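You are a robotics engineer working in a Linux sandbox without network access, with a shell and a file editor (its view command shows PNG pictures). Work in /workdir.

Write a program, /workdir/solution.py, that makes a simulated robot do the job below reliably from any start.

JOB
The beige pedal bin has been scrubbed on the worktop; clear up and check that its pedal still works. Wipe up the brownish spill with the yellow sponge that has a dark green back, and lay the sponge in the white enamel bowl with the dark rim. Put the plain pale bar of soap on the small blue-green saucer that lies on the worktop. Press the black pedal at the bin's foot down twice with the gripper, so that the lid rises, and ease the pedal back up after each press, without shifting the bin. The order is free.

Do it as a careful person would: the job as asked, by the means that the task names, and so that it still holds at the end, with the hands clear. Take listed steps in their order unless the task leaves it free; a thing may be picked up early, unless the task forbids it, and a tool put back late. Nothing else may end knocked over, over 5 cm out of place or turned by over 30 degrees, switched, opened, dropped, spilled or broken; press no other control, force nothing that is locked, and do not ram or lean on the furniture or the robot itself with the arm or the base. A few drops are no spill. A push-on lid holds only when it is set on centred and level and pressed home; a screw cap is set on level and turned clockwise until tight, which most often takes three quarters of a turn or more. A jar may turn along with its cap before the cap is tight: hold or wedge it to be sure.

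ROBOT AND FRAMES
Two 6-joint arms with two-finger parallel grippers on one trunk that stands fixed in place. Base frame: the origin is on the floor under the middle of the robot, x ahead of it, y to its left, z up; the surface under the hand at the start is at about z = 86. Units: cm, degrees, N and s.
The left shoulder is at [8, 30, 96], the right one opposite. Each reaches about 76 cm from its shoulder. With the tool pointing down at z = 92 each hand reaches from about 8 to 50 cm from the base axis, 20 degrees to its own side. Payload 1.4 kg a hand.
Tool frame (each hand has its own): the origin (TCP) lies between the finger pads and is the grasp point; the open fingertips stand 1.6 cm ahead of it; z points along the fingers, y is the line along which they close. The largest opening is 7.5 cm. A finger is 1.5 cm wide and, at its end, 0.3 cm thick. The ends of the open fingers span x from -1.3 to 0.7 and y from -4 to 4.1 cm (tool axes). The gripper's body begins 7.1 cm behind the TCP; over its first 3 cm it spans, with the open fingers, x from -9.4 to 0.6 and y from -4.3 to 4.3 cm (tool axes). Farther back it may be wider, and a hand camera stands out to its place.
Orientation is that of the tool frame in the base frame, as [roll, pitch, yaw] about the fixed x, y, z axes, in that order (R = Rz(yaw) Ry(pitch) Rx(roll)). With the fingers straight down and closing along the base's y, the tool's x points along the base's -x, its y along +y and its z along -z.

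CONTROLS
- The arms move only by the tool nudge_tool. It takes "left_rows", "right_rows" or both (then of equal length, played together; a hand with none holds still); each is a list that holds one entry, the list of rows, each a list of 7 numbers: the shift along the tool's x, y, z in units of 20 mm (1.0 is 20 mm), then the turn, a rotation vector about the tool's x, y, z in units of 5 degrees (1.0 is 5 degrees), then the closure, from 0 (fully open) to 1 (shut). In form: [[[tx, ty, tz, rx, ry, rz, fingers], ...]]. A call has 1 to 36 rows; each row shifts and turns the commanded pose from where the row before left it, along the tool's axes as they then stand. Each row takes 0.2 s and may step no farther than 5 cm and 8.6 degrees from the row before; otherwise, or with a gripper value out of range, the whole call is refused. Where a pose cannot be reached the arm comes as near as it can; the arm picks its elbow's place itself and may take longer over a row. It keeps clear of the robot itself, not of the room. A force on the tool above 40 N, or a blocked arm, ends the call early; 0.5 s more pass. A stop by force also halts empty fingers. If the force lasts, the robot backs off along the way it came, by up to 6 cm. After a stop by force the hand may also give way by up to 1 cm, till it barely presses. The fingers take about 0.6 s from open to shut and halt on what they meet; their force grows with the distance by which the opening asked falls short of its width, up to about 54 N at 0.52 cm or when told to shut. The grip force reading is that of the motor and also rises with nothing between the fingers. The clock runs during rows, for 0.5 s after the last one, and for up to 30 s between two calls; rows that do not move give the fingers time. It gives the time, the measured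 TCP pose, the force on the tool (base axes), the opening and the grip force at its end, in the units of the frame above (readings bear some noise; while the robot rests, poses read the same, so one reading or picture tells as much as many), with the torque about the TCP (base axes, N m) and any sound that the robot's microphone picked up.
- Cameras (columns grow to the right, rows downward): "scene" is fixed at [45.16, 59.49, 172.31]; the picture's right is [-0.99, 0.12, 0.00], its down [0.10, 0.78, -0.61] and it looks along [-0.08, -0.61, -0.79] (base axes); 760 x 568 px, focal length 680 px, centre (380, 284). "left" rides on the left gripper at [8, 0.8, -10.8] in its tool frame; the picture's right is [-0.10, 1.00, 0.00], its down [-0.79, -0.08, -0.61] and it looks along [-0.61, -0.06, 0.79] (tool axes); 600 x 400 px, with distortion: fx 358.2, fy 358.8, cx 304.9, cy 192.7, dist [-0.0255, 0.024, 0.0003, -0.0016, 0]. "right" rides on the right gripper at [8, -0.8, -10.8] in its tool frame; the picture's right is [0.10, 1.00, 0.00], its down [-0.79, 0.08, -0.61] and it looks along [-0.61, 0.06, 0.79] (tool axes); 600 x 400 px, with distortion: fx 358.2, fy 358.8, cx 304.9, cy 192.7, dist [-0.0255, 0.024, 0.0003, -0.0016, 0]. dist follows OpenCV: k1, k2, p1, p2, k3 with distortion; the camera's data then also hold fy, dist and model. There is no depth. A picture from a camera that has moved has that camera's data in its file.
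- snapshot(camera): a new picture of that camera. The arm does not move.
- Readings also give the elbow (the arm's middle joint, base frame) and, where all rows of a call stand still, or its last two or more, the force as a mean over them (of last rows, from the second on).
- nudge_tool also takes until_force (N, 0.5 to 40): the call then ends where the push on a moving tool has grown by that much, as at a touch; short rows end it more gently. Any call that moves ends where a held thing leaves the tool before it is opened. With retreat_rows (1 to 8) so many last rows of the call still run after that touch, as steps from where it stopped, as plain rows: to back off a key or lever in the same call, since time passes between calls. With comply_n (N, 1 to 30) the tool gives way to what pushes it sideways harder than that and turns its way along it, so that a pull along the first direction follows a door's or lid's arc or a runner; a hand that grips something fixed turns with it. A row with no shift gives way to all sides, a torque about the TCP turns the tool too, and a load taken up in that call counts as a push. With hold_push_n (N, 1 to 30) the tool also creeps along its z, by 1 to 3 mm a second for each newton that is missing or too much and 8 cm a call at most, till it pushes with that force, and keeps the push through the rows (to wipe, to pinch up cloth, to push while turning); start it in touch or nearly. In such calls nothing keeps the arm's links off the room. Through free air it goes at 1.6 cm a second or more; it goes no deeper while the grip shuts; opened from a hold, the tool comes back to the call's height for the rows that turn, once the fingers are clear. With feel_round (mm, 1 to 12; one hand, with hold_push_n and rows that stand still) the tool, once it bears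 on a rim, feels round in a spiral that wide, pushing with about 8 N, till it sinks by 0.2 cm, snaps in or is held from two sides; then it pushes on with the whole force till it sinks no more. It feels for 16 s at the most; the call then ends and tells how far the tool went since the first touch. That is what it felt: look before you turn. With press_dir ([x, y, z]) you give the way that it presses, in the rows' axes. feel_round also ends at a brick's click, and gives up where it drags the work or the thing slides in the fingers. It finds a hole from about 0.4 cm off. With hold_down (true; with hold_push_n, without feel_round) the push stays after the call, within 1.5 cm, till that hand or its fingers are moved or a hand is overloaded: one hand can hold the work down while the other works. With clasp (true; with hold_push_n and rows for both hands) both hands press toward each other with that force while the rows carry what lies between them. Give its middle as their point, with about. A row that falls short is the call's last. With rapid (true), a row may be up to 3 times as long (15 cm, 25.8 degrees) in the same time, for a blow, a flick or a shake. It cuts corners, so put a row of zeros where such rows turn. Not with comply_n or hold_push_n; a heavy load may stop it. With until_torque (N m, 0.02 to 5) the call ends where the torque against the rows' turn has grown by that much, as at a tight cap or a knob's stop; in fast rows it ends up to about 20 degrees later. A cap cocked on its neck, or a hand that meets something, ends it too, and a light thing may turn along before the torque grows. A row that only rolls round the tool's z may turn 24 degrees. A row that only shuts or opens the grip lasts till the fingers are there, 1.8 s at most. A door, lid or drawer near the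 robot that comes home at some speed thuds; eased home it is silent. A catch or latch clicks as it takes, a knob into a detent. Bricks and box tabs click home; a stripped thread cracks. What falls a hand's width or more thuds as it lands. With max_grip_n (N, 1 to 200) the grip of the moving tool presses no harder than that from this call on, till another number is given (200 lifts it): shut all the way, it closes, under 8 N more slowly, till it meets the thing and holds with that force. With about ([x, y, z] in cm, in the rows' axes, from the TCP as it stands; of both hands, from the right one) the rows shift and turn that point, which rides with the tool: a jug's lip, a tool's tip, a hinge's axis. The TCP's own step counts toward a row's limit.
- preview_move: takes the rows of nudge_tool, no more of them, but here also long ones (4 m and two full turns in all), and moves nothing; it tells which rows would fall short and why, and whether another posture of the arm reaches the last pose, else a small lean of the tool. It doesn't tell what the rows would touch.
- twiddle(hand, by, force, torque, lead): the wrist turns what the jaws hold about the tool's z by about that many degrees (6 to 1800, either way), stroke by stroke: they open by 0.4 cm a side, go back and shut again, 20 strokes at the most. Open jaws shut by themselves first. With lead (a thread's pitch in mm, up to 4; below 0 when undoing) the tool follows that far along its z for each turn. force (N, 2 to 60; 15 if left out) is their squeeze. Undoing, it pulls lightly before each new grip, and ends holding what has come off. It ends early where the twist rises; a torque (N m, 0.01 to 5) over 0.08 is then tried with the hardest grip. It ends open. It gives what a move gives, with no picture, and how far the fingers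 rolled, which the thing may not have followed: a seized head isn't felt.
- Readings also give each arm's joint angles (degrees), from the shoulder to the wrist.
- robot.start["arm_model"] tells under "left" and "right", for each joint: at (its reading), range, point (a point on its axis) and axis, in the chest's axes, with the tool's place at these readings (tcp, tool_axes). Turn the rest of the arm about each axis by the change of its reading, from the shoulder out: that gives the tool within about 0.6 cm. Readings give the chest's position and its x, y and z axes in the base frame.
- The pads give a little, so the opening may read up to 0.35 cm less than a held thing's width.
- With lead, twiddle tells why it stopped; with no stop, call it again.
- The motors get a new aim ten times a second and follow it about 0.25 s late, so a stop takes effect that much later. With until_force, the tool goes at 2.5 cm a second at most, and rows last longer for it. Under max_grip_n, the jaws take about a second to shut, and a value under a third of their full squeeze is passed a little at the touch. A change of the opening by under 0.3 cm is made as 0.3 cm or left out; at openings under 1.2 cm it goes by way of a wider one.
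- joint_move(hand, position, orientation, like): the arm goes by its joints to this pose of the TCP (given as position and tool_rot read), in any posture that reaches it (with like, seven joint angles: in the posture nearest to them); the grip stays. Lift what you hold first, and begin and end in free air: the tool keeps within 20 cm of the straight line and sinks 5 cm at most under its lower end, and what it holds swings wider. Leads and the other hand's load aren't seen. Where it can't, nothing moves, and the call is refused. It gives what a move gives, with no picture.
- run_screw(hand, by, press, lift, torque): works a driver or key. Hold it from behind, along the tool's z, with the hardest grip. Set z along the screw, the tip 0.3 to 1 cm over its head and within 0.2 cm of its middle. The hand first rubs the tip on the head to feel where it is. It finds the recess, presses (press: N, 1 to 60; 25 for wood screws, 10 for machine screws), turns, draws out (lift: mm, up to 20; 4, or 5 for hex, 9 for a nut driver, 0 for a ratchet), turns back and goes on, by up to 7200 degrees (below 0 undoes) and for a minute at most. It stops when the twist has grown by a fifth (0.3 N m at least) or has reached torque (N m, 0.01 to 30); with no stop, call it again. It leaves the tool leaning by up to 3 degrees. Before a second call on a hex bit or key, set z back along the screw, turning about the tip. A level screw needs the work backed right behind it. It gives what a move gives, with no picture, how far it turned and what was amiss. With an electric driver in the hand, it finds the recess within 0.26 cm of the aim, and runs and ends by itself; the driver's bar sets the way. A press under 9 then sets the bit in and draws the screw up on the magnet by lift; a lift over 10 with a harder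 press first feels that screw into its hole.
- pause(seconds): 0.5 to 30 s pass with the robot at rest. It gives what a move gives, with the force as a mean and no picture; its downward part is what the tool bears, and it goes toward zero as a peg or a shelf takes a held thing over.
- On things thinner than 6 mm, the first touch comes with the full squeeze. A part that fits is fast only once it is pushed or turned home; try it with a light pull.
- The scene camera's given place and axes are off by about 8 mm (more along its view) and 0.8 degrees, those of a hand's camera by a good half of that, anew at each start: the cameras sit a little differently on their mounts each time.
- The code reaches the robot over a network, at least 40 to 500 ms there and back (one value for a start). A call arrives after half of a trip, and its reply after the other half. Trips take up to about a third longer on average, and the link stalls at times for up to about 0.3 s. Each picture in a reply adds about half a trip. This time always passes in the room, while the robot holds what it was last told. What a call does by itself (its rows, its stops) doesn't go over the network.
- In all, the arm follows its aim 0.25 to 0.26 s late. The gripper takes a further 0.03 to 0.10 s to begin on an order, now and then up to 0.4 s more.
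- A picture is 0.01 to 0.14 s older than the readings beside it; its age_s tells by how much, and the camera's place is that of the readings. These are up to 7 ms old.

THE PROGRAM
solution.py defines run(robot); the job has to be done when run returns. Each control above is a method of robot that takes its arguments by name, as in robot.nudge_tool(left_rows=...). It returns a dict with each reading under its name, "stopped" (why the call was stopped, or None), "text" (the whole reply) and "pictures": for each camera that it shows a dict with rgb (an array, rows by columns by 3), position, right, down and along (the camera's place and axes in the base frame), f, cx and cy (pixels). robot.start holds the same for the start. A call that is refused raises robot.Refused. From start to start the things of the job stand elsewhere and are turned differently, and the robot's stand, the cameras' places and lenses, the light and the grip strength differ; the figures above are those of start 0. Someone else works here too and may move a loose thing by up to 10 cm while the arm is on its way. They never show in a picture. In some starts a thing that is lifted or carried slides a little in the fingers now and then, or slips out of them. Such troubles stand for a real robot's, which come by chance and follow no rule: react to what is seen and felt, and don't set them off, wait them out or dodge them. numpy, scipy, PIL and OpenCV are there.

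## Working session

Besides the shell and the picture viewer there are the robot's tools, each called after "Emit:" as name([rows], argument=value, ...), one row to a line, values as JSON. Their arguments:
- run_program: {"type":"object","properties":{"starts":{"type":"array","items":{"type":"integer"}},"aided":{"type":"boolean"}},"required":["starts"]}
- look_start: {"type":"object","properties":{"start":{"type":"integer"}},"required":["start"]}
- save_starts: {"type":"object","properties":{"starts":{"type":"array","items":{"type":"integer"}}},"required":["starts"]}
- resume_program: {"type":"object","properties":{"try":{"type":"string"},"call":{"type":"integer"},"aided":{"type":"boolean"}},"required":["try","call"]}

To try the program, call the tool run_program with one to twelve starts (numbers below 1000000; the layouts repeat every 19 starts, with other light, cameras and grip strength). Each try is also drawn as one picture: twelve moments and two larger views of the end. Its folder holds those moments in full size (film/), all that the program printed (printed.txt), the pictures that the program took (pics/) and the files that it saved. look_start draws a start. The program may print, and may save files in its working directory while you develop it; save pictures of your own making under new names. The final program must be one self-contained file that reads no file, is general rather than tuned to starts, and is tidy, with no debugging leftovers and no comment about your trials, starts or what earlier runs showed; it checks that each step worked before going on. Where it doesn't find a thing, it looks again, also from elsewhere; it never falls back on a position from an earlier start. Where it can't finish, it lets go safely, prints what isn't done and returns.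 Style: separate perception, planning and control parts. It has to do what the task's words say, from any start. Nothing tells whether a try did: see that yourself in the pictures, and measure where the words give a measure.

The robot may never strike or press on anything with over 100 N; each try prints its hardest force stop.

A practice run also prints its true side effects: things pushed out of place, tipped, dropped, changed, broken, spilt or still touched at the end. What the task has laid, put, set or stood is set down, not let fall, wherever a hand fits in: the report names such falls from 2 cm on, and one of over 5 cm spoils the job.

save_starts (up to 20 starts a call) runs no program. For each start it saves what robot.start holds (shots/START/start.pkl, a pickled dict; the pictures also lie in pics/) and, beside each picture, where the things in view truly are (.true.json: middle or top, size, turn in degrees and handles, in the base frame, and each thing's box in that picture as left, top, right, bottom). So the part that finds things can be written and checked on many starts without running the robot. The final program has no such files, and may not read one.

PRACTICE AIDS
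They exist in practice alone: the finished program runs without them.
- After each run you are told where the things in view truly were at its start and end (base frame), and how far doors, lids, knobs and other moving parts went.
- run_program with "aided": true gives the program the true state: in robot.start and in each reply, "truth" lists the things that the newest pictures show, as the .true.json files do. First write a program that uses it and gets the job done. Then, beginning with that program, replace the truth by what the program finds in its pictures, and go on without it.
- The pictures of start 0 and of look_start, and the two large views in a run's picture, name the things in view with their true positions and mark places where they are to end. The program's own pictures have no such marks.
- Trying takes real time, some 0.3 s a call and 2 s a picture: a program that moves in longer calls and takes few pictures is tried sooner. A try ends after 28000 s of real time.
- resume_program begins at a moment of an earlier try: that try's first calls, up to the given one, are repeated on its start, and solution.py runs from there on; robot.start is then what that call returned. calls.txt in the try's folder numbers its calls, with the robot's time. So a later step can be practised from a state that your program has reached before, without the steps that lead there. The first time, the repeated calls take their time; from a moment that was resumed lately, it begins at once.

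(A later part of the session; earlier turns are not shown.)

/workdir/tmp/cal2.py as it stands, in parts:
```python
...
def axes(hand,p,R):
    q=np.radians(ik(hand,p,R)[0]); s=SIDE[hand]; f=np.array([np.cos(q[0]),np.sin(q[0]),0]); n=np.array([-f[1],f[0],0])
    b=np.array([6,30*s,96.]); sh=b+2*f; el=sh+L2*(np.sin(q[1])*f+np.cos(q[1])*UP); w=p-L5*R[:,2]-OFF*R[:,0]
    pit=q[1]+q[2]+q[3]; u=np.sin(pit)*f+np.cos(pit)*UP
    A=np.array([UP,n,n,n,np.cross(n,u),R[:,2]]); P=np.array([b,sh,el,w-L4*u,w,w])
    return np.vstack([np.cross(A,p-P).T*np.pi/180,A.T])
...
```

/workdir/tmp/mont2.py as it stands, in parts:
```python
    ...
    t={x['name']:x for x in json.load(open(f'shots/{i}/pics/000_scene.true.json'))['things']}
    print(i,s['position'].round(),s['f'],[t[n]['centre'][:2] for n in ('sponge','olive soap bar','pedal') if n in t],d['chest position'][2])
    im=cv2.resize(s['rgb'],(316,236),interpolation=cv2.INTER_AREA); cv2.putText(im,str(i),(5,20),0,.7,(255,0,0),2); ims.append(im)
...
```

View /workdir/tmp/v.png

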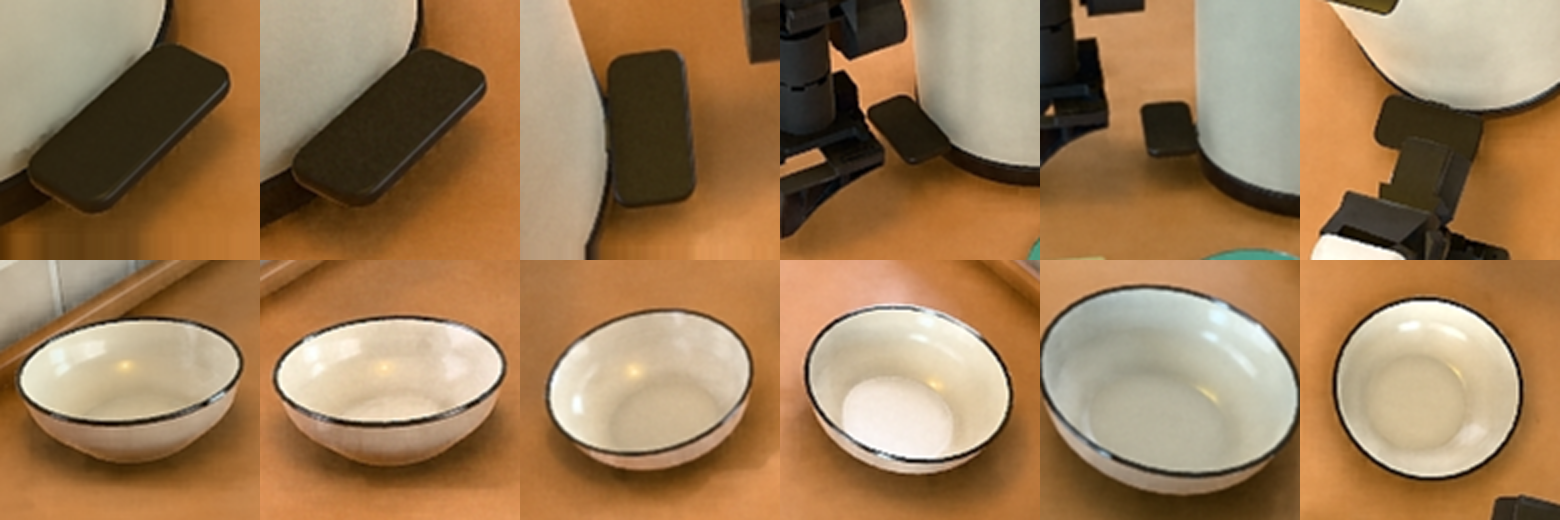

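```bash
cd /workdir; cat > src/a_geometry.py <<'E'
"""Clear up the worktop and test the pedal bin.

The soap goes on the saucer, the spill is wiped up, the sponge goes in the bowl
and the bin's pedal is pressed twice.  Parts: geometry, perception, planning,
control and the job itself.  Units are cm, degrees and N, in the base frame.
"""
from dataclasses import dataclass
from functools import cached_property
from itertools import product

import cv2
import numpy as np
from scipy import ndimage

# =============================================================================
# Geometry
# =============================================================================

TOP = 86.0                              # height of the worktop
UP = np.array([0.0, 0.0, 1.0])
SIDE = {"left": 1, "right": -1}
SHOULDER_AHEAD, UPPER_ARM, FOREARM, WRIST_LINK = 2.0, 26.39, 25.23, 7.39
ELBOW_STRAIGHT = 13.77                  # the elbow's reading with the arm stretched
WRIST_IN_TOOL = np.array([-4.37, 0.0, -16.65])


def turn(vector):
    """Rotation matrix of a rotation vector."""
    return cv2.Rodrigues(np.radians(np.asarray(vector, float)))[0]


def turn_vector(matrix):
    return np.degrees(cv2.Rodrigues(matrix)[0].ravel())


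def from_rpy(roll, pitch, yaw):
    return turn([0, 0, yaw]) @ turn([0, pitch, 0]) @ turn([roll, 0, 0])


def heading(angle):
    return np.array([np.cos(np.radians(angle)), np.sin(np.radians(angle)), 0.0])


def azimuth(vector):
    return float(np.degrees(np.arctan2(vector[1], vector[0])))


def wrap(angle, period=360):
    return (angle + period / 2) % period - period / 2


def apart(a, b):
    """Distance of two points seen from above."""
    return float(np.hypot(a[0] - b[0], a[1] - b[1]))


@dataclass(frozen=True)
class Pose:
    p: np.ndarray
    R: np.ndarray

    @staticmethod
    def of(values):
        """From x, y, z, roll, pitch, yaw."""
        return Pose(np.array(values[:3], float), from_rpy(*values[3:]))

    @staticmethod
    def flat(point, yaw, z=TOP):
        return Pose.of([point[0], point[1], z, 0, 0, yaw])

    @staticmethod
    def tool(point, bearing, tilt):
        """Fingers down, then raised by tilt toward the bearing; they close level."""
        return Pose(np.array(point, float), from_rpy(0, 180 - tilt, bearing))

    @property
    def values(self):
        R = self.R
        return np.r_[self.p, np.degrees([np.arctan2(R[2, 1], R[2, 2]), -np.arcsin(np.clip(R[2, 0], -1, 1))]), self.yaw]

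    @property
    def yaw(self):
        return azimuth(self.R[:, 0])

    @property
    def inverse(self):
        return Pose(-self.R.T @ self.p, self.R.T)

    def __matmul__(self, other):
        return Pose(self.p + self.R @ other.p, self.R @ other.R)

    def carry(self, points):
        return np.asarray(points, float) @ self.R.T + self.p

    def shifted(self, shift):
        return Pose(self.p + shift, self.R)

    def twisted(self, twist):
        """Shifted by twist[:3] and turned about its own origin by twist[3:]."""
        return Pose(self.p + twist[:3], turn(twist[3:]) @ self.R)

    def twist_to(self, other):
        return np.r_[other.p - self.p, turn_vector(other.R @ self.R.T)]


def arm_base(hand):
    return np.array([6.0, 30.0 * SIDE[hand], 96.0])


class Posture:
    """The joints and links of an arm whose tool is at a pose."""

    def __init__(self, hand, tool):
        base, fingers = arm_base(hand), tool.R[:, 2]
        wrist = tool.carry(WRIST_IN_TOOL)
        swing = azimuth(wrist - base)
        ahead, across = heading(swing), heading(swing + 90)
        pitch = np.arctan2(fingers @ ahead, fingers[2]) % (2 * np.pi)
        link = np.sin(pitch) * ahead + np.cos(pitch) * UP
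        shoulder, knuckle = base + SHOULDER_AHEAD * ahead, wrist - WRIST_LINK * link
        span = knuckle - shoulder
        self.stretch = float(np.linalg.norm(span))
        bend = np.arccos(np.clip((self.stretch ** 2 - UPPER_ARM ** 2 - FOREARM ** 2) / (2 * UPPER_ARM * FOREARM), -1, 1))
        lean = np.arctan2(span @ ahead, span[2]) - np.arctan2(FOREARM * np.sin(bend), UPPER_ARM + FOREARM * np.cos(bend))
        elbow = shoulder + UPPER_ARM * (np.sin(lean) * ahead + np.cos(lean) * UP)
        under = np.cos(pitch) * ahead - np.sin(pitch) * UP
        sideways = np.arcsin(np.clip(fingers @ across, -1, 1))
        roll = np.arctan2(-under @ tool.R[:, 1], under @ tool.R[:, 0])
        self.tool = tool
        self.joints = np.r_[swing, np.degrees([lean, bend, pitch - lean - bend, sideways, roll])]
        self.joints += [0, 0, ELBOW_STRAIGHT, -ELBOW_STRAIGHT, 0, 0]
        self.pivots = np.array([base, shoulder, elbow, knuckle, wrist, wrist])
        self.axes = np.array([UP, across, across, across, under, fingers])

    @property
    def jacobian(self):
        """The tool's twist for a degree of each joint."""
        return np.vstack([np.radians(np.cross(self.axes, self.tool.p - self.pivots).T), self.axes.T])


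E
cat > src/b_perception.py <<'E'
# =============================================================================
# Perception
# =============================================================================

WORK_X, WORK_Y = (24.0, 92.0), (-70.0, 70.0)    # where things are looked for
FINGERTIP = np.array([0.45, 0.15, 1.6])         # a finger's apex; y counts from its pad
PEDAL_TOP, PEDAL_TO_BIN = 4.4, 15.0
BIN_RADIUS, BIN_HEIGHT = 12.5, 38.0
BOWL_RADIUS, BOWL_HEIGHT = 8.5, 5.6
SAUCER_RADIUS, SAUCER_HEIGHT = 6.4, 1.2


def ring(radius, z, count=48, x=0.0):
    angles = np.linspace(0, 2 * np.pi, count, endpoint=False)
    return np.c_[x + radius * np.cos(angles), radius * np.sin(angles), np.full(count, z)]


def grid(length, width, z, count=4):
    return np.array([[length * u, width * v, z] for u, v in product(np.linspace(-0.5, 0.5, count), repeat=2)])


def rounded_box(length, width, low, high, corner, edge):
    layers = ((low, edge), (low + 0.3 * edge, 0.3 * edge), (low + edge, 0),
              (high - edge, 0), (high - 0.3 * edge, 0.3 * edge), (high, edge))
    quarters = ((1, 1, 0), (-1, 1, 90), (-1, -1, 180), (1, -1, 270))
    return np.array([[u * (length / 2 - corner), v * (width / 2 - corner), z] + (corner - inset) * heading(start + angle)
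                     for (z, inset), (u, v, start), angle in product(layers, quarters, (0, 30, 60, 90))])


@dataclass(frozen=True)
class Model:
    """What a thing looks like.  Its frame lies at the middle of its foot."""
    size: tuple         # length, width, height
    parts: tuple        # convex point sets that make its outline
    colour: str         # the colour that the outline bounds
    probes: tuple       # (points, colour, least share of them that has this colour)
    yaws: tuple         # turns that a search tries


def block_model(size, corner, edge, colour, face):
    length, width, height = size
    probes = ((grid(length - 2, width - 2, height), face, 0.5), (ring(length, 1.0, 16), "worktop", 0.0))
    return Model(size, (rounded_box(length, width, 0, height, corner, edge),), colour, probes, (0, 30, 60, 90, 120, 150))


MODELS = {
    "pedal": Model((5.0, 10.0, PEDAL_TOP),
                   (rounded_box(5, 10, PEDAL_TOP - 0.9, PEDAL_TOP, 1.0, 0.2),
                    np.vstack([ring(BIN_RADIUS + 0.2, z, x=PEDAL_TO_BIN) for z in (0, 2.2)])), "black",
                   ((grid(3.4, 8, PEDAL_TOP), "black", 0.6),
                    (grid(2, 14, 1.0) - [7.5, 0, 0], "worktop", 0.4),
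                    (np.vstack([ring(9, z, 8, PEDAL_TO_BIN) for z in (9, 14)]), "white", 0.5)), (-30, 0, 30)),
    "bowl": Model((2 * BOWL_RADIUS, 2 * BOWL_RADIUS, BOWL_HEIGHT), (ring(BOWL_RADIUS - 0.15, BOWL_HEIGHT - 0.15),), "white",
                  ((ring(6, BOWL_HEIGHT, 12), "white", 0.5), (ring(BOWL_RADIUS, BOWL_HEIGHT, 24), "line", 0.35),
                   (ring(13, 3.0, 16), "worktop", 0.15)), (0,)),
    "saucer": Model((2 * SAUCER_RADIUS, 2 * SAUCER_RADIUS, SAUCER_HEIGHT),
                    (np.vstack([ring(SAUCER_RADIUS, SAUCER_HEIGHT - 0.1), ring(SAUCER_RADIUS, SAUCER_HEIGHT - 0.25)]),), "teal",
                    ((ring(5.3, 1.0, 20), "teal", 0.25), (ring(8.5, 1.0, 16), "worktop", 0.2)), (0,)),
    "sponge": block_model((9.5, 6.5, 3.15), 0.7, 0.15, "sponge", "green"),
    "soap": block_model((8.5, 5.5, 3.5), 0.45, 0.4, "soap", "soap"),
}


def sample(image, pixels):
    """The image at the pixels, between its points; zero outside it."""
    flat = np.asarray(pixels, np.float32).reshape(-1, 2)
    padded = np.resize(flat, (-(-len(flat) // 1000), 1000, 2))
    values = cv2.remap(image, padded, None, cv2.INTER_LINEAR)
    return values.reshape(-1, *image.shape[2:])[:len(flat)].reshape(*np.shape(pixels)[:-1], *image.shape[2:])


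def disc(diameter):
    return cv2.getStructuringElement(cv2.MORPH_ELLIPSE, (diameter, diameter))


class View:
    """One picture, freed of distortion, with its colours and edges."""

    def __init__(self, name, picture, tool=None, gap=0.0):
        self.name, self.gap = name, gap
        self.focal = np.array([picture["f"], picture.get("fy", picture["f"])])
        self.centre = np.array([picture["cx"], picture["cy"]]) - 0.5
        left, _, right = np.linalg.svd(np.array([picture["right"], picture["down"], picture["along"]]).T)
        camera = Pose(np.array(picture["position"], float), left @ right)
        self.carrier = camera if tool is None else tool
        self.mount = self.carrier.inverse @ camera
        rgb = np.asarray(picture["rgb"], np.float32) / 255
        if "dist" in picture:
            K = np.array([[self.focal[0], 0, self.centre[0]], [0, self.focal[1], self.centre[1]], [0, 0, 1]])
            maps = cv2.initUndistortRectifyMap(K, np.array(picture["dist"], float), None, K, rgb.shape[1::-1], cv2.CV_32FC1)
            rgb = cv2.remap(rgb, *maps, cv2.INTER_LINEAR, borderMode=cv2.BORDER_REPLICATE)
        self.rgb = cv2.GaussianBlur(rgb, (0, 0), 0.7)
        self.lab = cv2.cvtColor(self.rgb, cv2.COLOR_RGB2Lab)
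        self.open = np.ones(rgb.shape[:2], np.float32)      # 0 where the robot is in the way
        self.found_edges = {}

    def camera(self, errors):
        """The camera's pose, given the twists of its carrier and of its mount."""
        return self.carrier.twisted(errors[:6]) @ self.mount.twisted(errors[6:12])

    def project(self, camera, points):
        local = (points - camera.p) @ camera.R
        return local[..., :2] / np.maximum(local[..., 2:], 0.5) * self.focal + self.centre

    def scale(self, camera, point):
        """Pixels to the centimetre at a point."""
        return self.focal[0] / max(np.linalg.norm(point - camera.p), 8.0)

    def cover(self, camera, points, margin):
        """Marks what these points enclose as hidden."""
        hull = cv2.convexHull(self.project(camera, points).clip(-5000, 5000).astype(np.int32))
        cv2.fillConvexPoly(self.open, hull, 0)
        cv2.polylines(self.open, [hull], True, 0, 2 * margin)

    @cached_property
    def colours(self):
        light, a, b = cv2.split(self.lab)
        hue, chroma = np.degrees(np.arctan2(b, a)) % 360, np.hypot(a, b)
        thin_dark = cv2.morphologyEx(light, cv2.MORPH_BLACKHAT, disc(9)) > 14
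        masks = {
            "worktop": (hue < 76) & (a > 4) & (light > 24) & (chroma > 30 - 0.45 * np.maximum(light - 35, 0)),
            "soap": (hue > 80) & (hue < 115) & (chroma > 19) & (light > 30),
            "sponge": (hue > 80) & (hue < 158) & (chroma > 14) & ((light > 35) | (a < -7)),
            "green": (hue > 115) & (hue < 158) & (a < -9) & (light < 62),
            "teal": (hue > 145) & (hue < 230) & (chroma > 8) & (light > 35),
            "white": (light > 48) & (chroma < 32) & (a < 9) & (a > -9),
            "black": (light < 42) & (chroma < 23) & (a > -7),
            "line": cv2.dilate(thin_dark.astype(np.uint8), disc(5)) > 0,
        }
        return {name: mask.astype(np.float32) for name, mask in masks.items()}

    def edges(self, colour):
        """Points and outward normals where a colour meets its background (white: a dark rim)."""
        if colour not in self.found_edges:
            mask = cv2.morphologyEx(self.colours[colour].astype(np.uint8), cv2.MORPH_OPEN, np.ones((3, 3)))
            contours = [c[:, 0].astype(float) for c in cv2.findContours(mask, cv2.RETR_LIST, cv2.CHAIN_APPROX_NONE)[0] if len(c) > 24]
            points = np.vstack([np.zeros((1, 2))] + contours)
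            normals = np.vstack([np.ones((1, 2))] + [(np.roll(c, -3, 0) - np.roll(c, 3, 0))[:, ::-1] * [-1, 1] for c in contours])
            normals /= np.linalg.norm(normals, axis=1, keepdims=True) + 1e-9
            steps = np.arange(-3.0, 5.1 if colour == "white" else 3.6, 0.5)
            across = points[:, None] + steps[:, None] * normals[:, None]
            profile = sample(self.lab, across)
            good = sample(self.open, across).min(axis=1) > 0.99
            if colour == "white":
                light = profile[..., 0]
                depth = np.minimum(light[:, :1] - 12, light[:, -1:]) - light
                weight = np.maximum(depth - 0.6 * depth.max(axis=1, keepdims=True), 0) + 1e-9
                offset = weight @ steps / weight.sum(axis=1)
                good &= depth.max(axis=1) > 5
            else:
                profile = (profile - profile[:, :1]) * [0.4, 1.0, 0.5]
                change = profile[:, -1:]
                share = (profile * change).sum(axis=2) / ((change ** 2).sum(axis=2) + 1)
                offset = steps[-1] + 0.25 - 0.5 * share.clip(0, 1).sum(axis=1)
                behind = self.colours["worktop"] + (colour == "soap") * self.colours["teal"]
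                good &= (sample(behind, across[:, -1]) > 0.5) & (np.linalg.norm(change[:, 0], axis=1) > 5)
            self.found_edges[colour] = (points + offset[:, None] * normals)[good], normals[good]
        return self.found_edges[colour]


def outline(view, camera, points):
    """The corners of a convex part's outline in a picture."""
    pixels = view.project(camera, points)
    return pixels[cv2.convexHull(pixels.astype(np.float32), returnPoints=False).ravel()]


def outline_distance(view, camera, model, pose, pixels):
    """How far pixels lie outside a thing's outline, and the outline's normal there."""
    distances, normals = [], []
    for part in model.parts:
        corners = outline(view, camera, pose.carry(part))
        sides = (np.roll(corners, -1, 0) - corners)[:, ::-1] * [1, -1]
        sides /= np.linalg.norm(sides, axis=1, keepdims=True) + 1e-9
        beyond = pixels @ sides.T - (corners * sides).sum(axis=1)
        distances.append(beyond.max(axis=1))
        normals.append(sides[beyond.argmax(axis=1)])
    nearest, each = np.argmin(distances, axis=0), np.arange(len(pixels))
    return np.array(distances)[nearest, each], np.array(normals)[nearest, each]


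def slopes(function, values, step=0.01):
    base = function(values)
    return base, np.array([function(values + step * unit) - base for unit in np.eye(len(values))]).T / step


@dataclass
class Match:
    """A thing's outline laid over a picture."""
    values: np.ndarray      # the camera's two twists, then the thing's pose
    spread: np.ndarray      # their covariance
    support: float          # share of the outline that lies on edges
    surprise: float         # squared distance from what was expected, in standard deviations

    @property
    def pose(self):
        return Pose.of(self.values[12:])


def match_outline(view, model, expected, spread, first=None):
    """Fits camera errors and a thing's pose to a picture's edges; None if it isn't seen there."""
    values = np.array(expected if first is None else first, float)
    points, normals = view.edges(model.colour)
    scale = view.scale(view.camera(values), values[12:15])
    noise = 0.5 + 0.04 * scale
    stiffness = np.linalg.inv(spread)

    def distance(v, pixels):
        return outline_distance(view, view.camera(v), model, Pose.of(v[12:]), pixels)

    near = np.abs(distance(values, points)[0]) < 4.5 * scale
    points, normals = points[near], normals[near]
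    for gate in (3.0, 2.5, 2.0, 1.5, 1.0, 0.7, 0.5, 0.35, 0.25, 0.25):
        gate = max(gate * scale, 2.0)
        off, facing = distance(values, points)
        used = np.flatnonzero((np.abs(off) < gate) & ((facing * normals).sum(axis=1) > 0.6))
        if len(used) < 15:
            return None
        few = points[used[::1 + len(used) // 120]]
        off, slope = slopes(lambda v: distance(v, few)[0], values)
        worth = min(len(used) / scale, 40) / len(few)           # neighbours err alike: a centimetre counts once
        weight = worth / noise ** 2 / (1 + (3 * off / gate) ** 2)
        information = slope.T @ (weight[:, None] * slope) + stiffness
        values -= np.linalg.solve(information, slope.T @ (weight * off) + stiffness @ (values - expected))
    support = judge_outline(view, model, values, points[used], gate)
    if not support:
        return None
    return Match(values, np.linalg.inv(information), support, float((values - expected) @ stiffness @ (values - expected)))


def judge_outline(view, model, values, points, gate):
    """The share of an outline that lies on edges, or 0 if the picture speaks against the thing."""
    camera, pose = view.camera(values), Pose.of(values[12:])
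    for probes, colour, least in model.probes:
        pixels = view.project(camera, pose.carry(probes))
        seen = sample(view.open, pixels) > 0.99
        if seen.sum() >= 3 and sample(view.colours[colour], pixels[seen]).mean() < least:
            return 0.0
    corners = outline(view, camera, pose.carry(model.parts[0]))
    inside = cv2.fillConvexPoly(np.zeros(view.open.shape, np.uint8), corners.clip(-5000, 5000).round().astype(np.int32), 1)
    inside = (cv2.erode(inside, disc(5)) > 0) & (view.open > 0)
    if inside.sum() < 40 or (view.colours["worktop"] * (view.lab[..., 1] > 11))[inside].mean() > 0.08:
        return 0.0
    loop = np.vstack([corners, corners[:1]])
    run = np.r_[0, np.cumsum(np.linalg.norm(np.diff(loop, axis=0), axis=1))]
    marks = np.linspace(0, run[-1], 80, endpoint=False)
    along = np.c_[np.interp(marks, run, loop[:, 0]), np.interp(marks, run, loop[:, 1])]
    share = float((np.linalg.norm(along[:, None] - points, axis=2).min(axis=1) < gate).mean())
    return share if share >= 0.2 else 0.0


def likely_places(view, camera, model, count=3):
    """The poses on the worktop at which a picture's colours fit a thing best."""
    xs, ys = np.meshgrid(np.arange(*WORK_X), np.arange(*WORK_Y), indexing="ij")
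    places = np.stack([xs, ys, np.full(xs.shape, TOP)], axis=-1)
    scores = []
    for yaw in model.yaws:
        score = 1.0
        for probes, colour, _ in model.probes:
            pixels = view.project(camera, places[:, :, None] + Pose.flat([0, 0], yaw, 0).carry(probes))
            score = score * sample(view.colours[colour] * view.open, pixels).mean(axis=2)
        scores.append(ndimage.gaussian_filter(score, 0.8))
    best, found = np.max(scores, axis=0), []
    while len(found) < count and best.max() > 0.04:
        cell = np.unravel_index(best.argmax(), best.shape)
        found.append(Pose.flat(places[cell], model.yaws[np.argmax([score[cell] for score in scores])]))
        best[np.hypot(xs - xs[cell], ys - ys[cell]) < 4] = 0
    return found


def find_fingertip(view, expected):
    """The apex of the dark finger near a pixel, or None if its background is dark too."""
    u, v = expected.round().astype(int)
    light, a, b = cv2.split(view.lab[v - 36:v + 44, u - 36:u + 36])
    tone = light + 0.8 * np.hypot(a, b)
    finger, behind = np.percentile(tone[-10:], 15), np.median(tone[:40])
    labels, count = ndimage.label(tone < (finger + behind) / 2)
    if behind - finger < 35 or not labels[-1].any():
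        return None
    rows, columns = np.nonzero(labels == np.bincount(labels[-1][labels[-1] > 0]).argmax())
    top = rows.min()
    if top < 3 or np.ptp(columns[rows < top + 12]) > 20:
        return None
    return np.array([u - 36 + columns[rows < top + 3].mean(), v - 36 + top - 0.5])


def finger_hulls(gap):
    """Point sets round the two fingers and the body behind them, in the tool frame."""
    finger = np.array([[0.6, 0, 1.6], [-1.3, 0, 1.6], [0.6, 0.3, 1.6], [0.6, 0, -7], [-6, 0, -7], [0.6, 1.9, -6.2]])
    return [(finger + [0, gap / 2, 0]) * [1, side, 1] for side in (1, -1)] + [
        np.array(list(product((0.6, -9.4), (-5.0, 5.0), (-6.6, -8.0))))]


class Belief:
    """A Kalman filter over the things' poses and the errors of cameras and joints."""

    JOINT_OFFSETS = np.array([1.0, 1.0, 1.0, 1.5, 1.8, 2.5])
    JOINT_PLAY = np.array([0.25, 0.3, 0.4, 0.8, 0.9, 0.9])
    WOBBLE = np.array([0.06] * 3 + [0.25] * 3)
    LYING = np.array([4.0, 4.0, 0.05, 0.3, 0.3, 25.0])
    SURPRISE = 22.0

    def __init__(self):
        self.slots, self.mean, self.spread = {}, np.zeros(0), np.zeros((0, 0))
        self.last_joints = {}
        self.reset("scene", [0.7] * 3 + [0.7] * 3)
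        self.reset("scene mount", [0.01] * 6)
        for hand in SIDE:
            self.reset(hand, self.JOINT_OFFSETS)
            self.reset(hand + " play", self.JOINT_PLAY)
            self.reset(hand + " wobble", self.WOBBLE)
            self.reset(hand + " mount", [0.3] * 3 + [0.4] * 3)

    def reset(self, name, deviations, values=0.0):
        if name not in self.slots:
            self.slots[name] = slice(len(self.mean), len(self.mean) + 6)
            self.mean, self.spread = np.pad(self.mean, (0, 6)), np.pad(self.spread, (0, 6))
        self.fade(name, 0.0, deviations)
        self.mean[self.slots[name]] = values

    def fade(self, name, kept, deviations):
        """Keeps a share of what is known about a slot and fills up with its usual scatter."""
        slot = self.slots[name]
        self.mean[slot] *= kept
        self.spread[slot] *= kept
        self.spread[:, slot] *= kept
        self.spread[slot, slot] += (1 - kept ** 2) * np.diag(np.square(deviations))

    def pick(self, name):
        return np.eye(len(self.mean))[self.slots[name]]

    def play_kept(self, hand, posture):
        return float(np.exp(-np.linalg.norm(posture.joints - self.last_joints.get(hand, posture.joints)) / 90))

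    def advance(self, hand, reading):
        """Moves on to the posture in which a hand takes its next picture."""
        posture = Posture(hand, reading)
        self.fade(hand + " play", self.play_kept(hand, posture), self.JOINT_PLAY)
        self.fade(hand + " wobble", 0.0, self.WOBBLE)
        self.last_joints[hand] = posture.joints

    def tool_error(self, hand, reading):
        posture = Posture(hand, reading)
        kept = self.play_kept(hand, posture)
        joints = self.mean[self.slots[hand]] + kept * self.mean[self.slots[hand + " play"]]
        return posture.jacobian @ joints + kept * self.mean[self.slots[hand + " wobble"]]

    def true_pose(self, hand, reading):
        return reading.twisted(self.tool_error(hand, reading))

    def reading_for(self, hand, pose):
        """What the arm reads when its tool truly is at a pose."""
        return pose.twisted(-self.tool_error(hand, pose.twisted(-self.tool_error(hand, pose))))

    def errors_of(self, view):
        """The matrix that takes the state to the two twists of a view's camera."""
        name, carrier = view.name, self.pick(view.name)
        if name in SIDE:
            carrier = Posture(name, view.carrier).jacobian @ (carrier + self.pick(name + " play")) + self.pick(name + " wobble")
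        return np.vstack([carrier, self.pick(name + " mount")])

    def camera(self, view):
        return view.camera(self.errors_of(view) @ self.mean)

    def absorb(self, matrix, values, spread):
        """Takes on new values and a new covariance for matrix @ state."""
        before = matrix @ self.spread @ matrix.T
        gain = np.linalg.solve(before, matrix @ self.spread).T
        self.mean += gain @ (values - matrix @ self.mean)
        self.spread -= gain @ (before - spread) @ gain.T
        self.spread = (self.spread + self.spread.T) / 2

    def pose(self, thing):
        return Pose.of(self.mean[self.slots[thing]]) if thing in self.slots else None

    def doubt(self, thing):
        slot = self.slots[thing]
        return float(np.sqrt(np.trace(self.spread[slot, slot][:2, :2])))

    def learn_mount(self, view):
        """Learns how a hand's camera sits from where it sees the open fingertips."""
        matrix = self.pick(view.name + " mount")
        tips = (FINGERTIP + [0, view.gap / 2, 0]) * np.array([[1, 1, 1], [1, -1, 1]])
        expected, slope = slopes(lambda twist: view.project(view.mount.twisted(twist), tips).ravel(), matrix @ self.mean)
        seen = [find_fingertip(view, pixel) for pixel in expected.reshape(2, 2)]
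        if any(tip is None for tip in seen):
            return False
        stiffness, miss = np.linalg.inv(matrix @ self.spread @ matrix.T), np.ravel(seen) - expected
        spread = np.linalg.inv(stiffness + slope.T @ slope / 1.5 ** 2)
        step = spread @ slope.T @ miss / 1.5 ** 2
        if step @ stiffness @ step + np.sum((miss - slope @ step) ** 2) / 1.5 ** 2 > 2 * self.SURPRISE:
            return False
        self.absorb(matrix, matrix @ self.mean + step, spread)
        return True

    def track(self, view, thing):
        """Looks for a thing where it is believed to be."""
        matrix = np.vstack([self.errors_of(view), self.pick(thing)])
        match = match_outline(view, MODELS[thing], matrix @ self.mean, matrix @ self.spread @ matrix.T)
        if match is None or match.surprise > self.SURPRISE:
            return None
        self.absorb(matrix, match.values, match.spread)
        return match

    def try_at(self, view, model, pose, deviations, start=None):
        """Matches a thing near a pose without taking the result on."""
        errors = self.errors_of(view)
        spread = np.diag(np.r_[np.zeros(12), np.square(deviations)])
        spread[:12, :12] = errors @ self.spread @ errors.T
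        return match_outline(view, model, np.r_[errors @ self.mean, pose.values], spread)

    def search(self, view, thing):
        """Looks for a thing anywhere on the worktop and forgets its old place if it is found."""
        model = MODELS[thing]
        tries = [(self.try_at(view, model, pose, self.LYING), pose) for pose in likely_places(view, self.camera(view), model)]
        tries = [(match, pose) for match, pose in tries if match and match.support >= 0.38 and match.surprise < self.SURPRISE]
        if not tries:
            return None
        match, pose = max(tries, key=lambda pair: pair[0].support)
        self.reset(thing, self.LYING, pose.values)
        self.absorb(np.vstack([self.errors_of(view), self.pick(thing)]), match.values, match.spread)
        return match


E
cat > tmp/t_det.py <<'E'
import sys,pickle,json,time
exec(open('src/a_geometry.py').read()+open('src/b_perception.py').read())
NAMES={'pedal':'pedal','bowl':'corn basin','saucer':'saucer','sponge':'sponge','soap':'olive soap bar'}
def truth(T):
    T={t['name']:t for t in T} if isinstance(T,list) else T; o={}
    for n,k in NAMES.items():
        if k not in T: continue
        t=T[k]; yaw=t.get('yaw',0)
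        if n=='sponge':
            c=np.array(t['corners']); e=c[0]-c[1]; f=c[1]-c[2]; yaw=azimuth(e if np.linalg.norm(e)>np.linalg.norm(f) else f)
        o[n]=Pose.flat(t['centre'],yaw)
    return o
def draw(v,B,names):
    im=(v.rgb*255*(0.6+0.4*v.open[...,None])).astype(np.uint8).copy()
    for n in names:
        for p in MODELS[n].parts: cv2.polylines(im,[outline(v,B.camera(v),B.pose(n).carry(p)).clip(-3000,3000).round().astype(np.int32)],1,(0,0,255),1)
    return im
def sheet(ims,w,n,name='tmp/v.png'):
    h=int(w*0.72); ims=[cv2.resize(i,(w,h),interpolation=cv2.INTER_AREA) for i in ims]
    while len(ims)%n: ims.append(ims[0]*0)
    cv2.imwrite(name,np.vstack([np.hstack(ims[i:i+n]) for i in range(0,len(ims),n)])[...,::-1])
if __name__=='__main__':
  offs=[]
  for i in range(39):
    d=pickle.load(open(f'shots/{i}/start.pkl','rb')); T=truth(json.load(open(f'shots/{i}/pics/000_scene.true.json'))['things'])
    B=Belief(); v=View('scene',d['pictures']['scene']); t0=time.time(); o=f'{i:2d} '
    M={n:B.search(v,n) for n in MODELS}
    E={n:(B.pose(n).p-T[n].p)[:2] for n in M if M[n] and n in T}; m=np.median(list(E.values()),0)
    for n in M: o+=(f'{n[:3]} {M[n].support:.2f} {np.linalg.norm(E[n]-m):.1f}'+(f' {wrap(B.pose(n).yaw-T[n].yaw,180):+3.0f}' if n in('pedal','soap','sponge') else '') if n in E else n[:3]+' --').ljust(17 if n in('pedal','soap','sponge') else 13)
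    for h in SIDE:
        w=View(h,d['pictures'][h],Pose.of([*d[h+'_position'],*d[h+'_tool_rot']]),d[h+'_finger_gap'])
        ok=B.learn_mount(w); o+='T' if ok else '-'
        if ok: offs.append(B.mean[B.slots[h+' mount']].copy())
    print(o,m.round(1),'%.1fs'%(time.time()-t0))
  print(np.mean(offs,0).round(2),np.std(offs,0).round(2))
E
export OMP_NUM_THREADS=1; python3 tmp/t_det.py
```

```text
 0 ped 0.53 0.3  +1 bow 0.96 0.9 sau 0.51 0.3 spo 1.00 0.5  +2 soa 0.79 0.1  +1 TT [ 0.2 -0.6] 0.8s
 1 ped 0.45 0.8  +3 bow 1.00 0.3 sau 1.00 0.1 spo 0.95 0.3  -1 soa 1.00 0.2  -1 TT [-2.9 -0.7] 0.9s
 2 ped 0.54 0.5  +1 bow 0.94 0.0 sau 0.68 0.2 spo 0.95 0.4  +0 soa 1.00 0.1  +0 TT [-0.   0.8] 0.8s
 3 ped 0.51 0.9  -2 bow --       sau --       spo 0.93 0.6  -1 soa 1.00 0.0  +1 T- [-0.3 -1.8] 0.9s
 4 ped --           bow 1.00 0.2 sau 0.68 0.2 spo 1.00 0.2  +2 soa 0.81 0.1  +0 TT [-1.5 -0.4] 0.7s
 5 ped 0.49 0.5  -2 bow 0.97 0.4 sau 0.65 0.2 spo --           soa 0.65 0.1  +1 TT [-1.7 -0.3] 0.9s
 6 ped --           bow 0.94 0.3 sau 0.80 0.5 spo 0.71 0.3  +1 soa 1.00 0.3  +0 TT [-1.8  1. ] 0.7s
 7 ped 0.53 1.1  +5 bow 0.86 0.2 sau 0.78 0.0 spo --           soa 0.45 0.3  -1 TT [ 0.8 -0.6] 0.8s
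 8 ped 0.62 0.4  +2 bow 0.95 0.1 sau 0.99 0.1 spo 0.99 0.2  +1 soa 1.00 0.1  -0 TT [-2.1 -0.5] 0.8s
 9 ped --           bow 0.99 0.6 sau 0.91 0.3 spo 0.96 0.4  +1 soa 0.62 0.2  +1 TT [0.6 0.1] 0.8s
10 ped --           bow 0.94 0.3 sau 0.72 0.4 spo 0.97 0.3  +1 soa 1.00 0.3  +1 TT [-0.3 -0.2] 0.8s
11 ped 0.64 0.7  +2 bow 0.93 0.4 sau 0.78 0.0 spo 0.49 0.5  -1 soa 1.00 0.6  -0 T- [-0.8 -0. ] 0.8s
12 ped 0.55 1.0  +4 bow 1.00 0.4 sau 1.00 0.2 spo 1.00 0.2  -0 soa 1.00 0.2  -0 TT [-2.1 -2.3] 0.8s
13 ped --           bow 0.79 0.2 sau 0.97 0.0 spo 1.00 0.1  +0 soa 1.00 0.0  -0 TT [-0.4  0.3] 0.9s
14 ped --           bow 1.00 0.1 sau 0.56 0.3 spo 0.69 0.1  -0 soa 0.64 0.2  +0 TT [-0.6  0.3] 0.8s
15 ped 0.50 0.2  -3 bow 0.88 0.3 sau 0.46 0.3 spo 0.61 0.2  -4 soa 0.45 0.3  +0 TT [-0.2  1.5] 0.7s
16 ped 0.55 0.9  +4 bow 0.96 0.0 sau 0.74 0.3 spo 0.65 0.0  +0 soa 1.00 0.2  -0 TT [-0.5 -0.3] 0.8s
17 ped --           bow 0.91 0.2 sau 1.00 0.3 spo 1.00 0.2  +0 soa 1.00 0.2  +0 TT [-1.5 -2.6] 0.8s
18 ped --           bow 0.84 0.3 sau 1.00 0.1 spo 0.85 0.1  -2 soa 0.61 0.3  -0 TT [-3.7 -0. ] 0.7s
19 ped --           bow 0.94 0.4 sau 0.94 0.0 spo 0.79 0.0  +1 soa 0.76 0.3  +0 TT [-0.8  3.3] 0.8s
20 ped 0.46 0.1  +1 bow 0.62 0.2 sau 0.90 0.0 spo 0.95 0.1  +0 soa 0.53 43.2 -34TT [-0.1 -1.8] 0.7s
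21 ped --           bow 0.81 0.4 sau 0.70 0.1 spo 0.76 0.1  +2 soa 1.00 0.1  -1 TT [-0.8  1.2] 0.8s
22 ped 0.51 0.4  -3 bow 0.70 0.6 sau 0.75 0.0 spo 0.91 0.2  +0 soa 1.00 0.0  +1 T- [-1.4 -0.3] 0.7s
23 ped --           bow 0.84 0.0 sau 0.80 0.2 spo --           soa 1.00 0.0  +1 TT [-2.6 -0.5] 0.7s
24 ped 0.54 0.5  -5 bow 0.94 0.4 sau 0.69 0.3 spo --           soa 0.66 0.1  -0 TT [-1.1 -0.3] 0.7s
25 ped --           bow 1.00 0.1 sau 0.72 0.1 spo 0.49 0.2  -0 soa 1.00 0.1  -1 TT [-1.  -1.4] 0.8s
26 ped 0.57 1.0  +5 bow 0.99 0.4 sau 0.76 0.2 spo --           soa 0.64 0.2  +0 TT [-1.2 -0.5] 0.8s
27 ped 0.60 0.5  +4 bow 0.97 0.1 sau 0.84 0.2 spo 0.96 0.0  +1 soa 1.00 0.1  +0 TT [-1.7 -1.3] 0.8s
28 ped --           bow 0.96 0.5 sau 0.97 0.2 spo 1.00 0.3  +1 soa 0.70 0.2  +1 TT [-1.   0.2] 0.8s
29 ped 0.64 1.3  +6 bow 0.82 0.1 sau 0.85 0.1 spo 0.62 0.1  +1 soa --           TT [-0.9 -1. ] 0.8s
30 ped 0.70 0.0  +2 bow 1.00 0.2 sau 0.84 0.3 spo 0.79 0.2  +0 soa 0.90 0.1  +1 T- [-0.6  0.8] 0.8s
31 ped --           bow 1.00 0.2 sau 1.00 0.2 spo 1.00 0.1  -0 soa 1.00 0.1  -0 TT [-2.4 -3.3] 0.8s
32 ped --           bow 0.76 0.3 sau 0.89 0.3 spo 1.00 0.6  +1 soa 1.00 0.3  +1 TT [-1.8 -1.1] 0.8s
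33 ped --           bow 0.99 0.1 sau 1.00 0.2 spo 0.82 0.1  +1 soa --           TT [-0.4 -0.4] 0.7s
34 ped 0.46 0.5  -0 bow 0.95 0.6 sau 0.99 0.5 spo 0.99 0.5  +1 soa 0.80 0.3  +1 TT [-1.6  1. ] 0.8s
35 ped 0.57 1.1  +5 bow 1.00 0.5 sau 0.90 0.0 spo 0.99 0.5  +1 soa 1.00 0.2  +0 TT [-1.3 -1.5] 0.8s
36 ped 0.57 0.5  +3 bow 0.91 0.1 sau 0.99 0.1 spo 0.89 0.1  -1 soa 1.00 0.1  -1 TT [-3.1 -0.5] 0.8s
37 ped --           bow 0.88 0.6 sau 1.00 0.3 spo 0.88 0.4  -0 soa 0.44 0.4  +1 TT [0.6 1.7] 0.8s
38 ped 0.50 0.2  -1 bow 0.96 0.1 sau 0.90 0.3 spo 0.99 0.0  +0 soa 0.53 0.2  -0 TT [-0.4  1.1] 0.8s
[-0.11  0.02  0.05 -0.   -0.03 -0.02] [0.34 0.26 0.38 0.11 0.11 0.1 ]
```

```bash
cd /workdir; cat > tmp/t_cls.py <<'E'
import sys; exec(open('tmp/t_det.py').read().split("if __name__")[0])
def classes(v):
    C=v.colours; im=np.zeros(v.rgb.shape,np.uint8)
    for n,c in (('worktop',(150,80,30)),('white',(255,255,255)),('black',(70,70,120)),('sponge',(200,200,0)),('soap',(255,255,120)),('green',(0,140,0)),('teal',(0,220,220))): im[C[n]>0]=c
    return im
if __name__=='__main__':
  ims=[]
  for i in map(int,sys.argv[1:]):
    d=pickle.load(open(f'shots/{i}/start.pkl','rb')); B=Belief(); v=View('scene',d['pictures']['scene'])
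    M=[n for n in MODELS if B.search(v,n)]; ims+=[draw(v,B,M),classes(v)]
  sheet(ims[::2]+ims[1::2],520,3)
E
cat > tmp/t_ped.py <<'E'
import sys; exec(open('tmp/t_det.py').read().split("if __name__")[0])
from scipy.optimize import least_squares
D=[]
for i in range(39):
    d=pickle.load(open(f'shots/{i}/start.pkl','rb')); T=truth(json.load(open(f'shots/{i}/pics/000_scene.true.json'))['things'])
    B=Belief(); v=View('scene',d['pictures']['scene']); n=0
    for k in ('bowl','saucer','soap','sponge'):
        if k in T:
            B.reset(k,[.05,.05,.03,.1,.1,.5],T[k].values); n+=B.track(v,k) is not None
    if n<3 or 'pedal' not in T: continue
    cam=B.camera(v); pts,nr=v.edges('black'); off,f=outline_distance(v,cam,MODELS['pedal'],T['pedal'],pts); s=v.scale(cam,T['pedal'].p)
    u=(abs(off)<1.0*s)&((f*nr).sum(1)>.7)
    if u.sum()>30: D.append((v,cam,T['pedal'],pts[u],s))
def res(x):
    m=Model(0,(rounded_box(x[0],x[1],x[2],x[3],x[4],.2)+[x[5],0,0],np.vstack([ring(x[6],z,x=15) for z in (x[7],x[8])])),0,0,0)
    return np.concatenate([outline_distance(v,c,m,p,q)[0]/s for v,c,p,q,s in D]+[(x-x0)*.5])
x0=np.array([5,10,3.5,4.4,1,0,12.7,0,2.2]); r=least_squares(res,x0,loss='cauchy',f_scale=.15,diff_step=None,x_scale=1)
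print(len(D),r.x.round(2),np.median(abs(res(x0))),np.median(abs(r.fun)))
E
export OMP_NUM_THREADS=1; python3 tmp/t_cls.py 3 20 13; python3 tmp/t_ped.py
```

```text
38 [ 4.82  9.32  3.35  4.17  1.01  0.07 12.12 -0.25  2.2 ] 0.25145092790987894 0.07310725540254154
```

View /workdir/tmp/v.png

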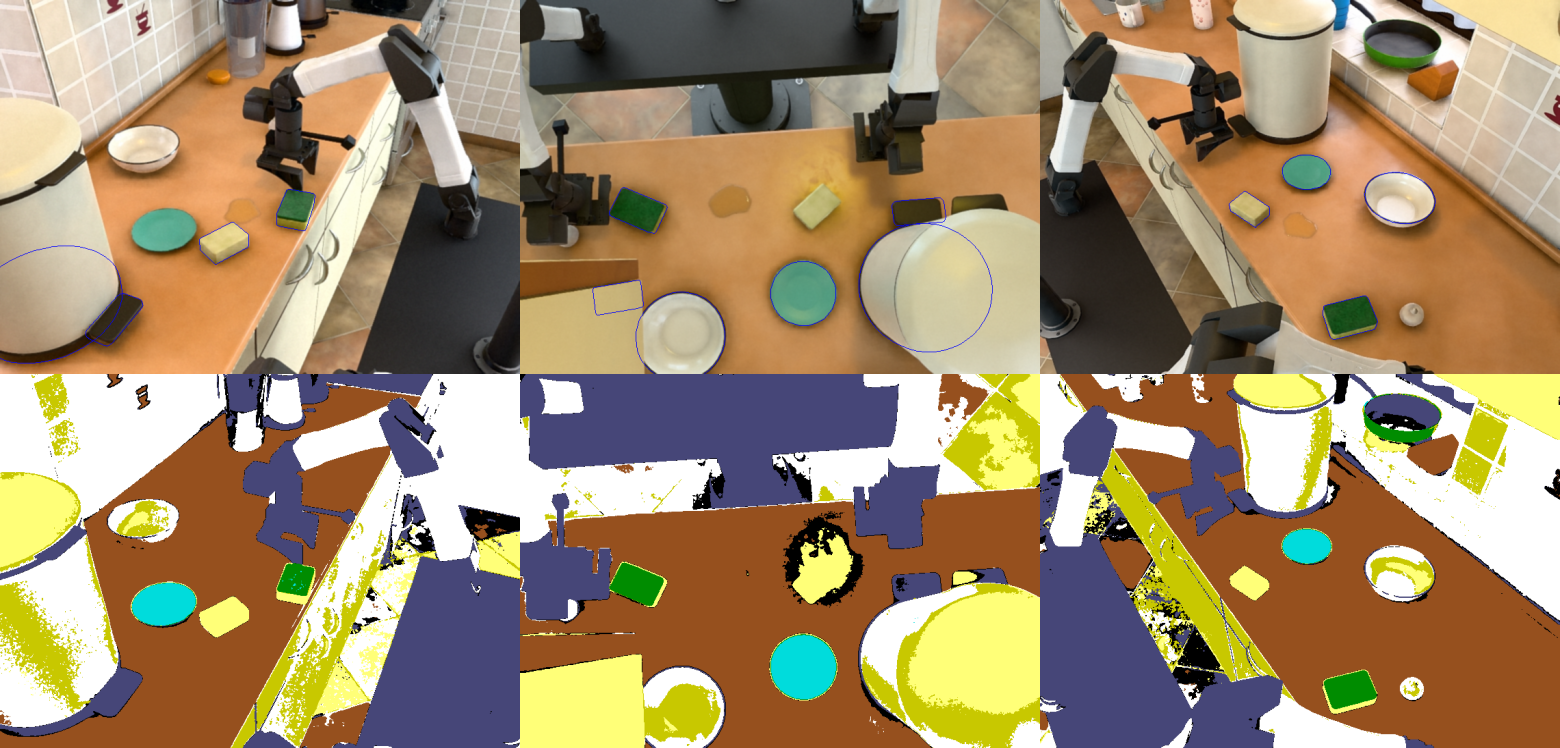

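```bash
cd /workdir; python3 - <<'E'
import sys; exec(open('tmp/t_det.py').read().split("if __name__")[0])
d=pickle.load(open('shots/20/start.pkl','rb')); v=View('scene',d['pictures']['scene'])
for y in range(240,350,12): print(y,' '.join('%2.0f,%3.0f,%2.0f |'%tuple(v.lab[y,x]) for x in range(395,480,10)))
E
python3 - <<'E'
import re
s=open('/workdir/src/b_perception.py').read()
s=s.replace("PEDAL_TOP, PEDAL_TO_BIN = 4.4, 15.0","PEDAL_TOP, PEDAL_TO_BIN = 4.25, 15.0")
s=s.replace("Model((5.0, 10.0, PEDAL_TOP)","Model((4.8, 9.3, PEDAL_TOP)").replace("rounded_box(5, 10, PEDAL_TOP - 0.9","rounded_box(4.8, 9.3, PEDAL_TOP - 0.85").replace("ring(BIN_RADIUS + 0.2, z, x=PEDAL_TO_BIN) for z in (0, 2.2)","ring(BIN_RADIUS - 0.3, z, x=PEDAL_TO_BIN) for z in (-0.1, 2.2)").replace("grid(3.4, 8, PEDAL_TOP)","grid(3.2, 7.4, PEDAL_TOP)")
s=s.replace("min(len(used) / scale, 40) / len(few)           # neighbours err alike: a centimetre counts once","min(len(used) / scale / 3, 10) / len(few)       # neighbours err alike: 3 cm of edge count once")
open('/workdir/src/b_perception.py','w').write(s)
E
```

```text
240 68, 12,43 | 68, 12,43 | 70, 11,47 | 70, 10,46 | 72,  9,48 | 70, 10,48 | 70, 10,48 | 70, 10,48 | 63, 11,45 |
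252 70, 11,44 | 70, 11,45 | 71, 10,47 | 68, 11,46 | 71,  9,48 | 71,  9,47 | 71,  9,48 | 74,  7,48 | 68,  9,52 |
264 70, 11,45 | 71,  9,46 | 73,  8,47 | 73,  7,47 | 71,  9,49 | 70,  9,49 | 72,  8,50 | 73,  7,50 | 72,  8,52 |
276 71, 10,45 | 72,  9,47 | 72,  7,49 | 66, 10,47 | 66,  9,51 | 67,  9,54 | 70,  7,55 | 73,  7,52 | 72,  7,52 |
288 70, 11,45 | 70, 10,48 | 69,  9,51 | 71,  5,61 | 75, -9,32 | 75, -7,33 | 75,  2,58 | 73,  6,58 | 71,  8,55 |
300 69, 11,48 | 66,  9,49 | 63,  6,54 | 74, -8,34 | 74, -7,34 | 73, -7,34 | 72, -7,35 | 67,  2,50 | 68,  8,57 |
312 64, 10,47 | 68, -0,36 | 76, -7,33 | 74, -8,34 | 74, -7,34 | 73, -7,34 | 70, -8,37 | 57,  2,45 | 63,  9,54 |
324 61, 11,45 | 71, -8,31 | 77, -7,33 | 75, -7,33 | 74, -7,34 | 73, -7,34 | 44,  6,45 | 54,  9,51 | 60, 11,51 |
336 62, 12,44 | 46, 10,39 | 69, -8,32 | 74, -7,35 | 71, -7,34 | 46,  8,47 | 53,  9,48 | 56, 10,49 | 58, 12,47 |
348 65, 13,43 | 60, 12,45 | 46, 11,41 | 48,  2,33 | 49, 11,45 | 54, 11,47 | 56, 11,46 | 57, 12,46 | 59, 13,47 |
```

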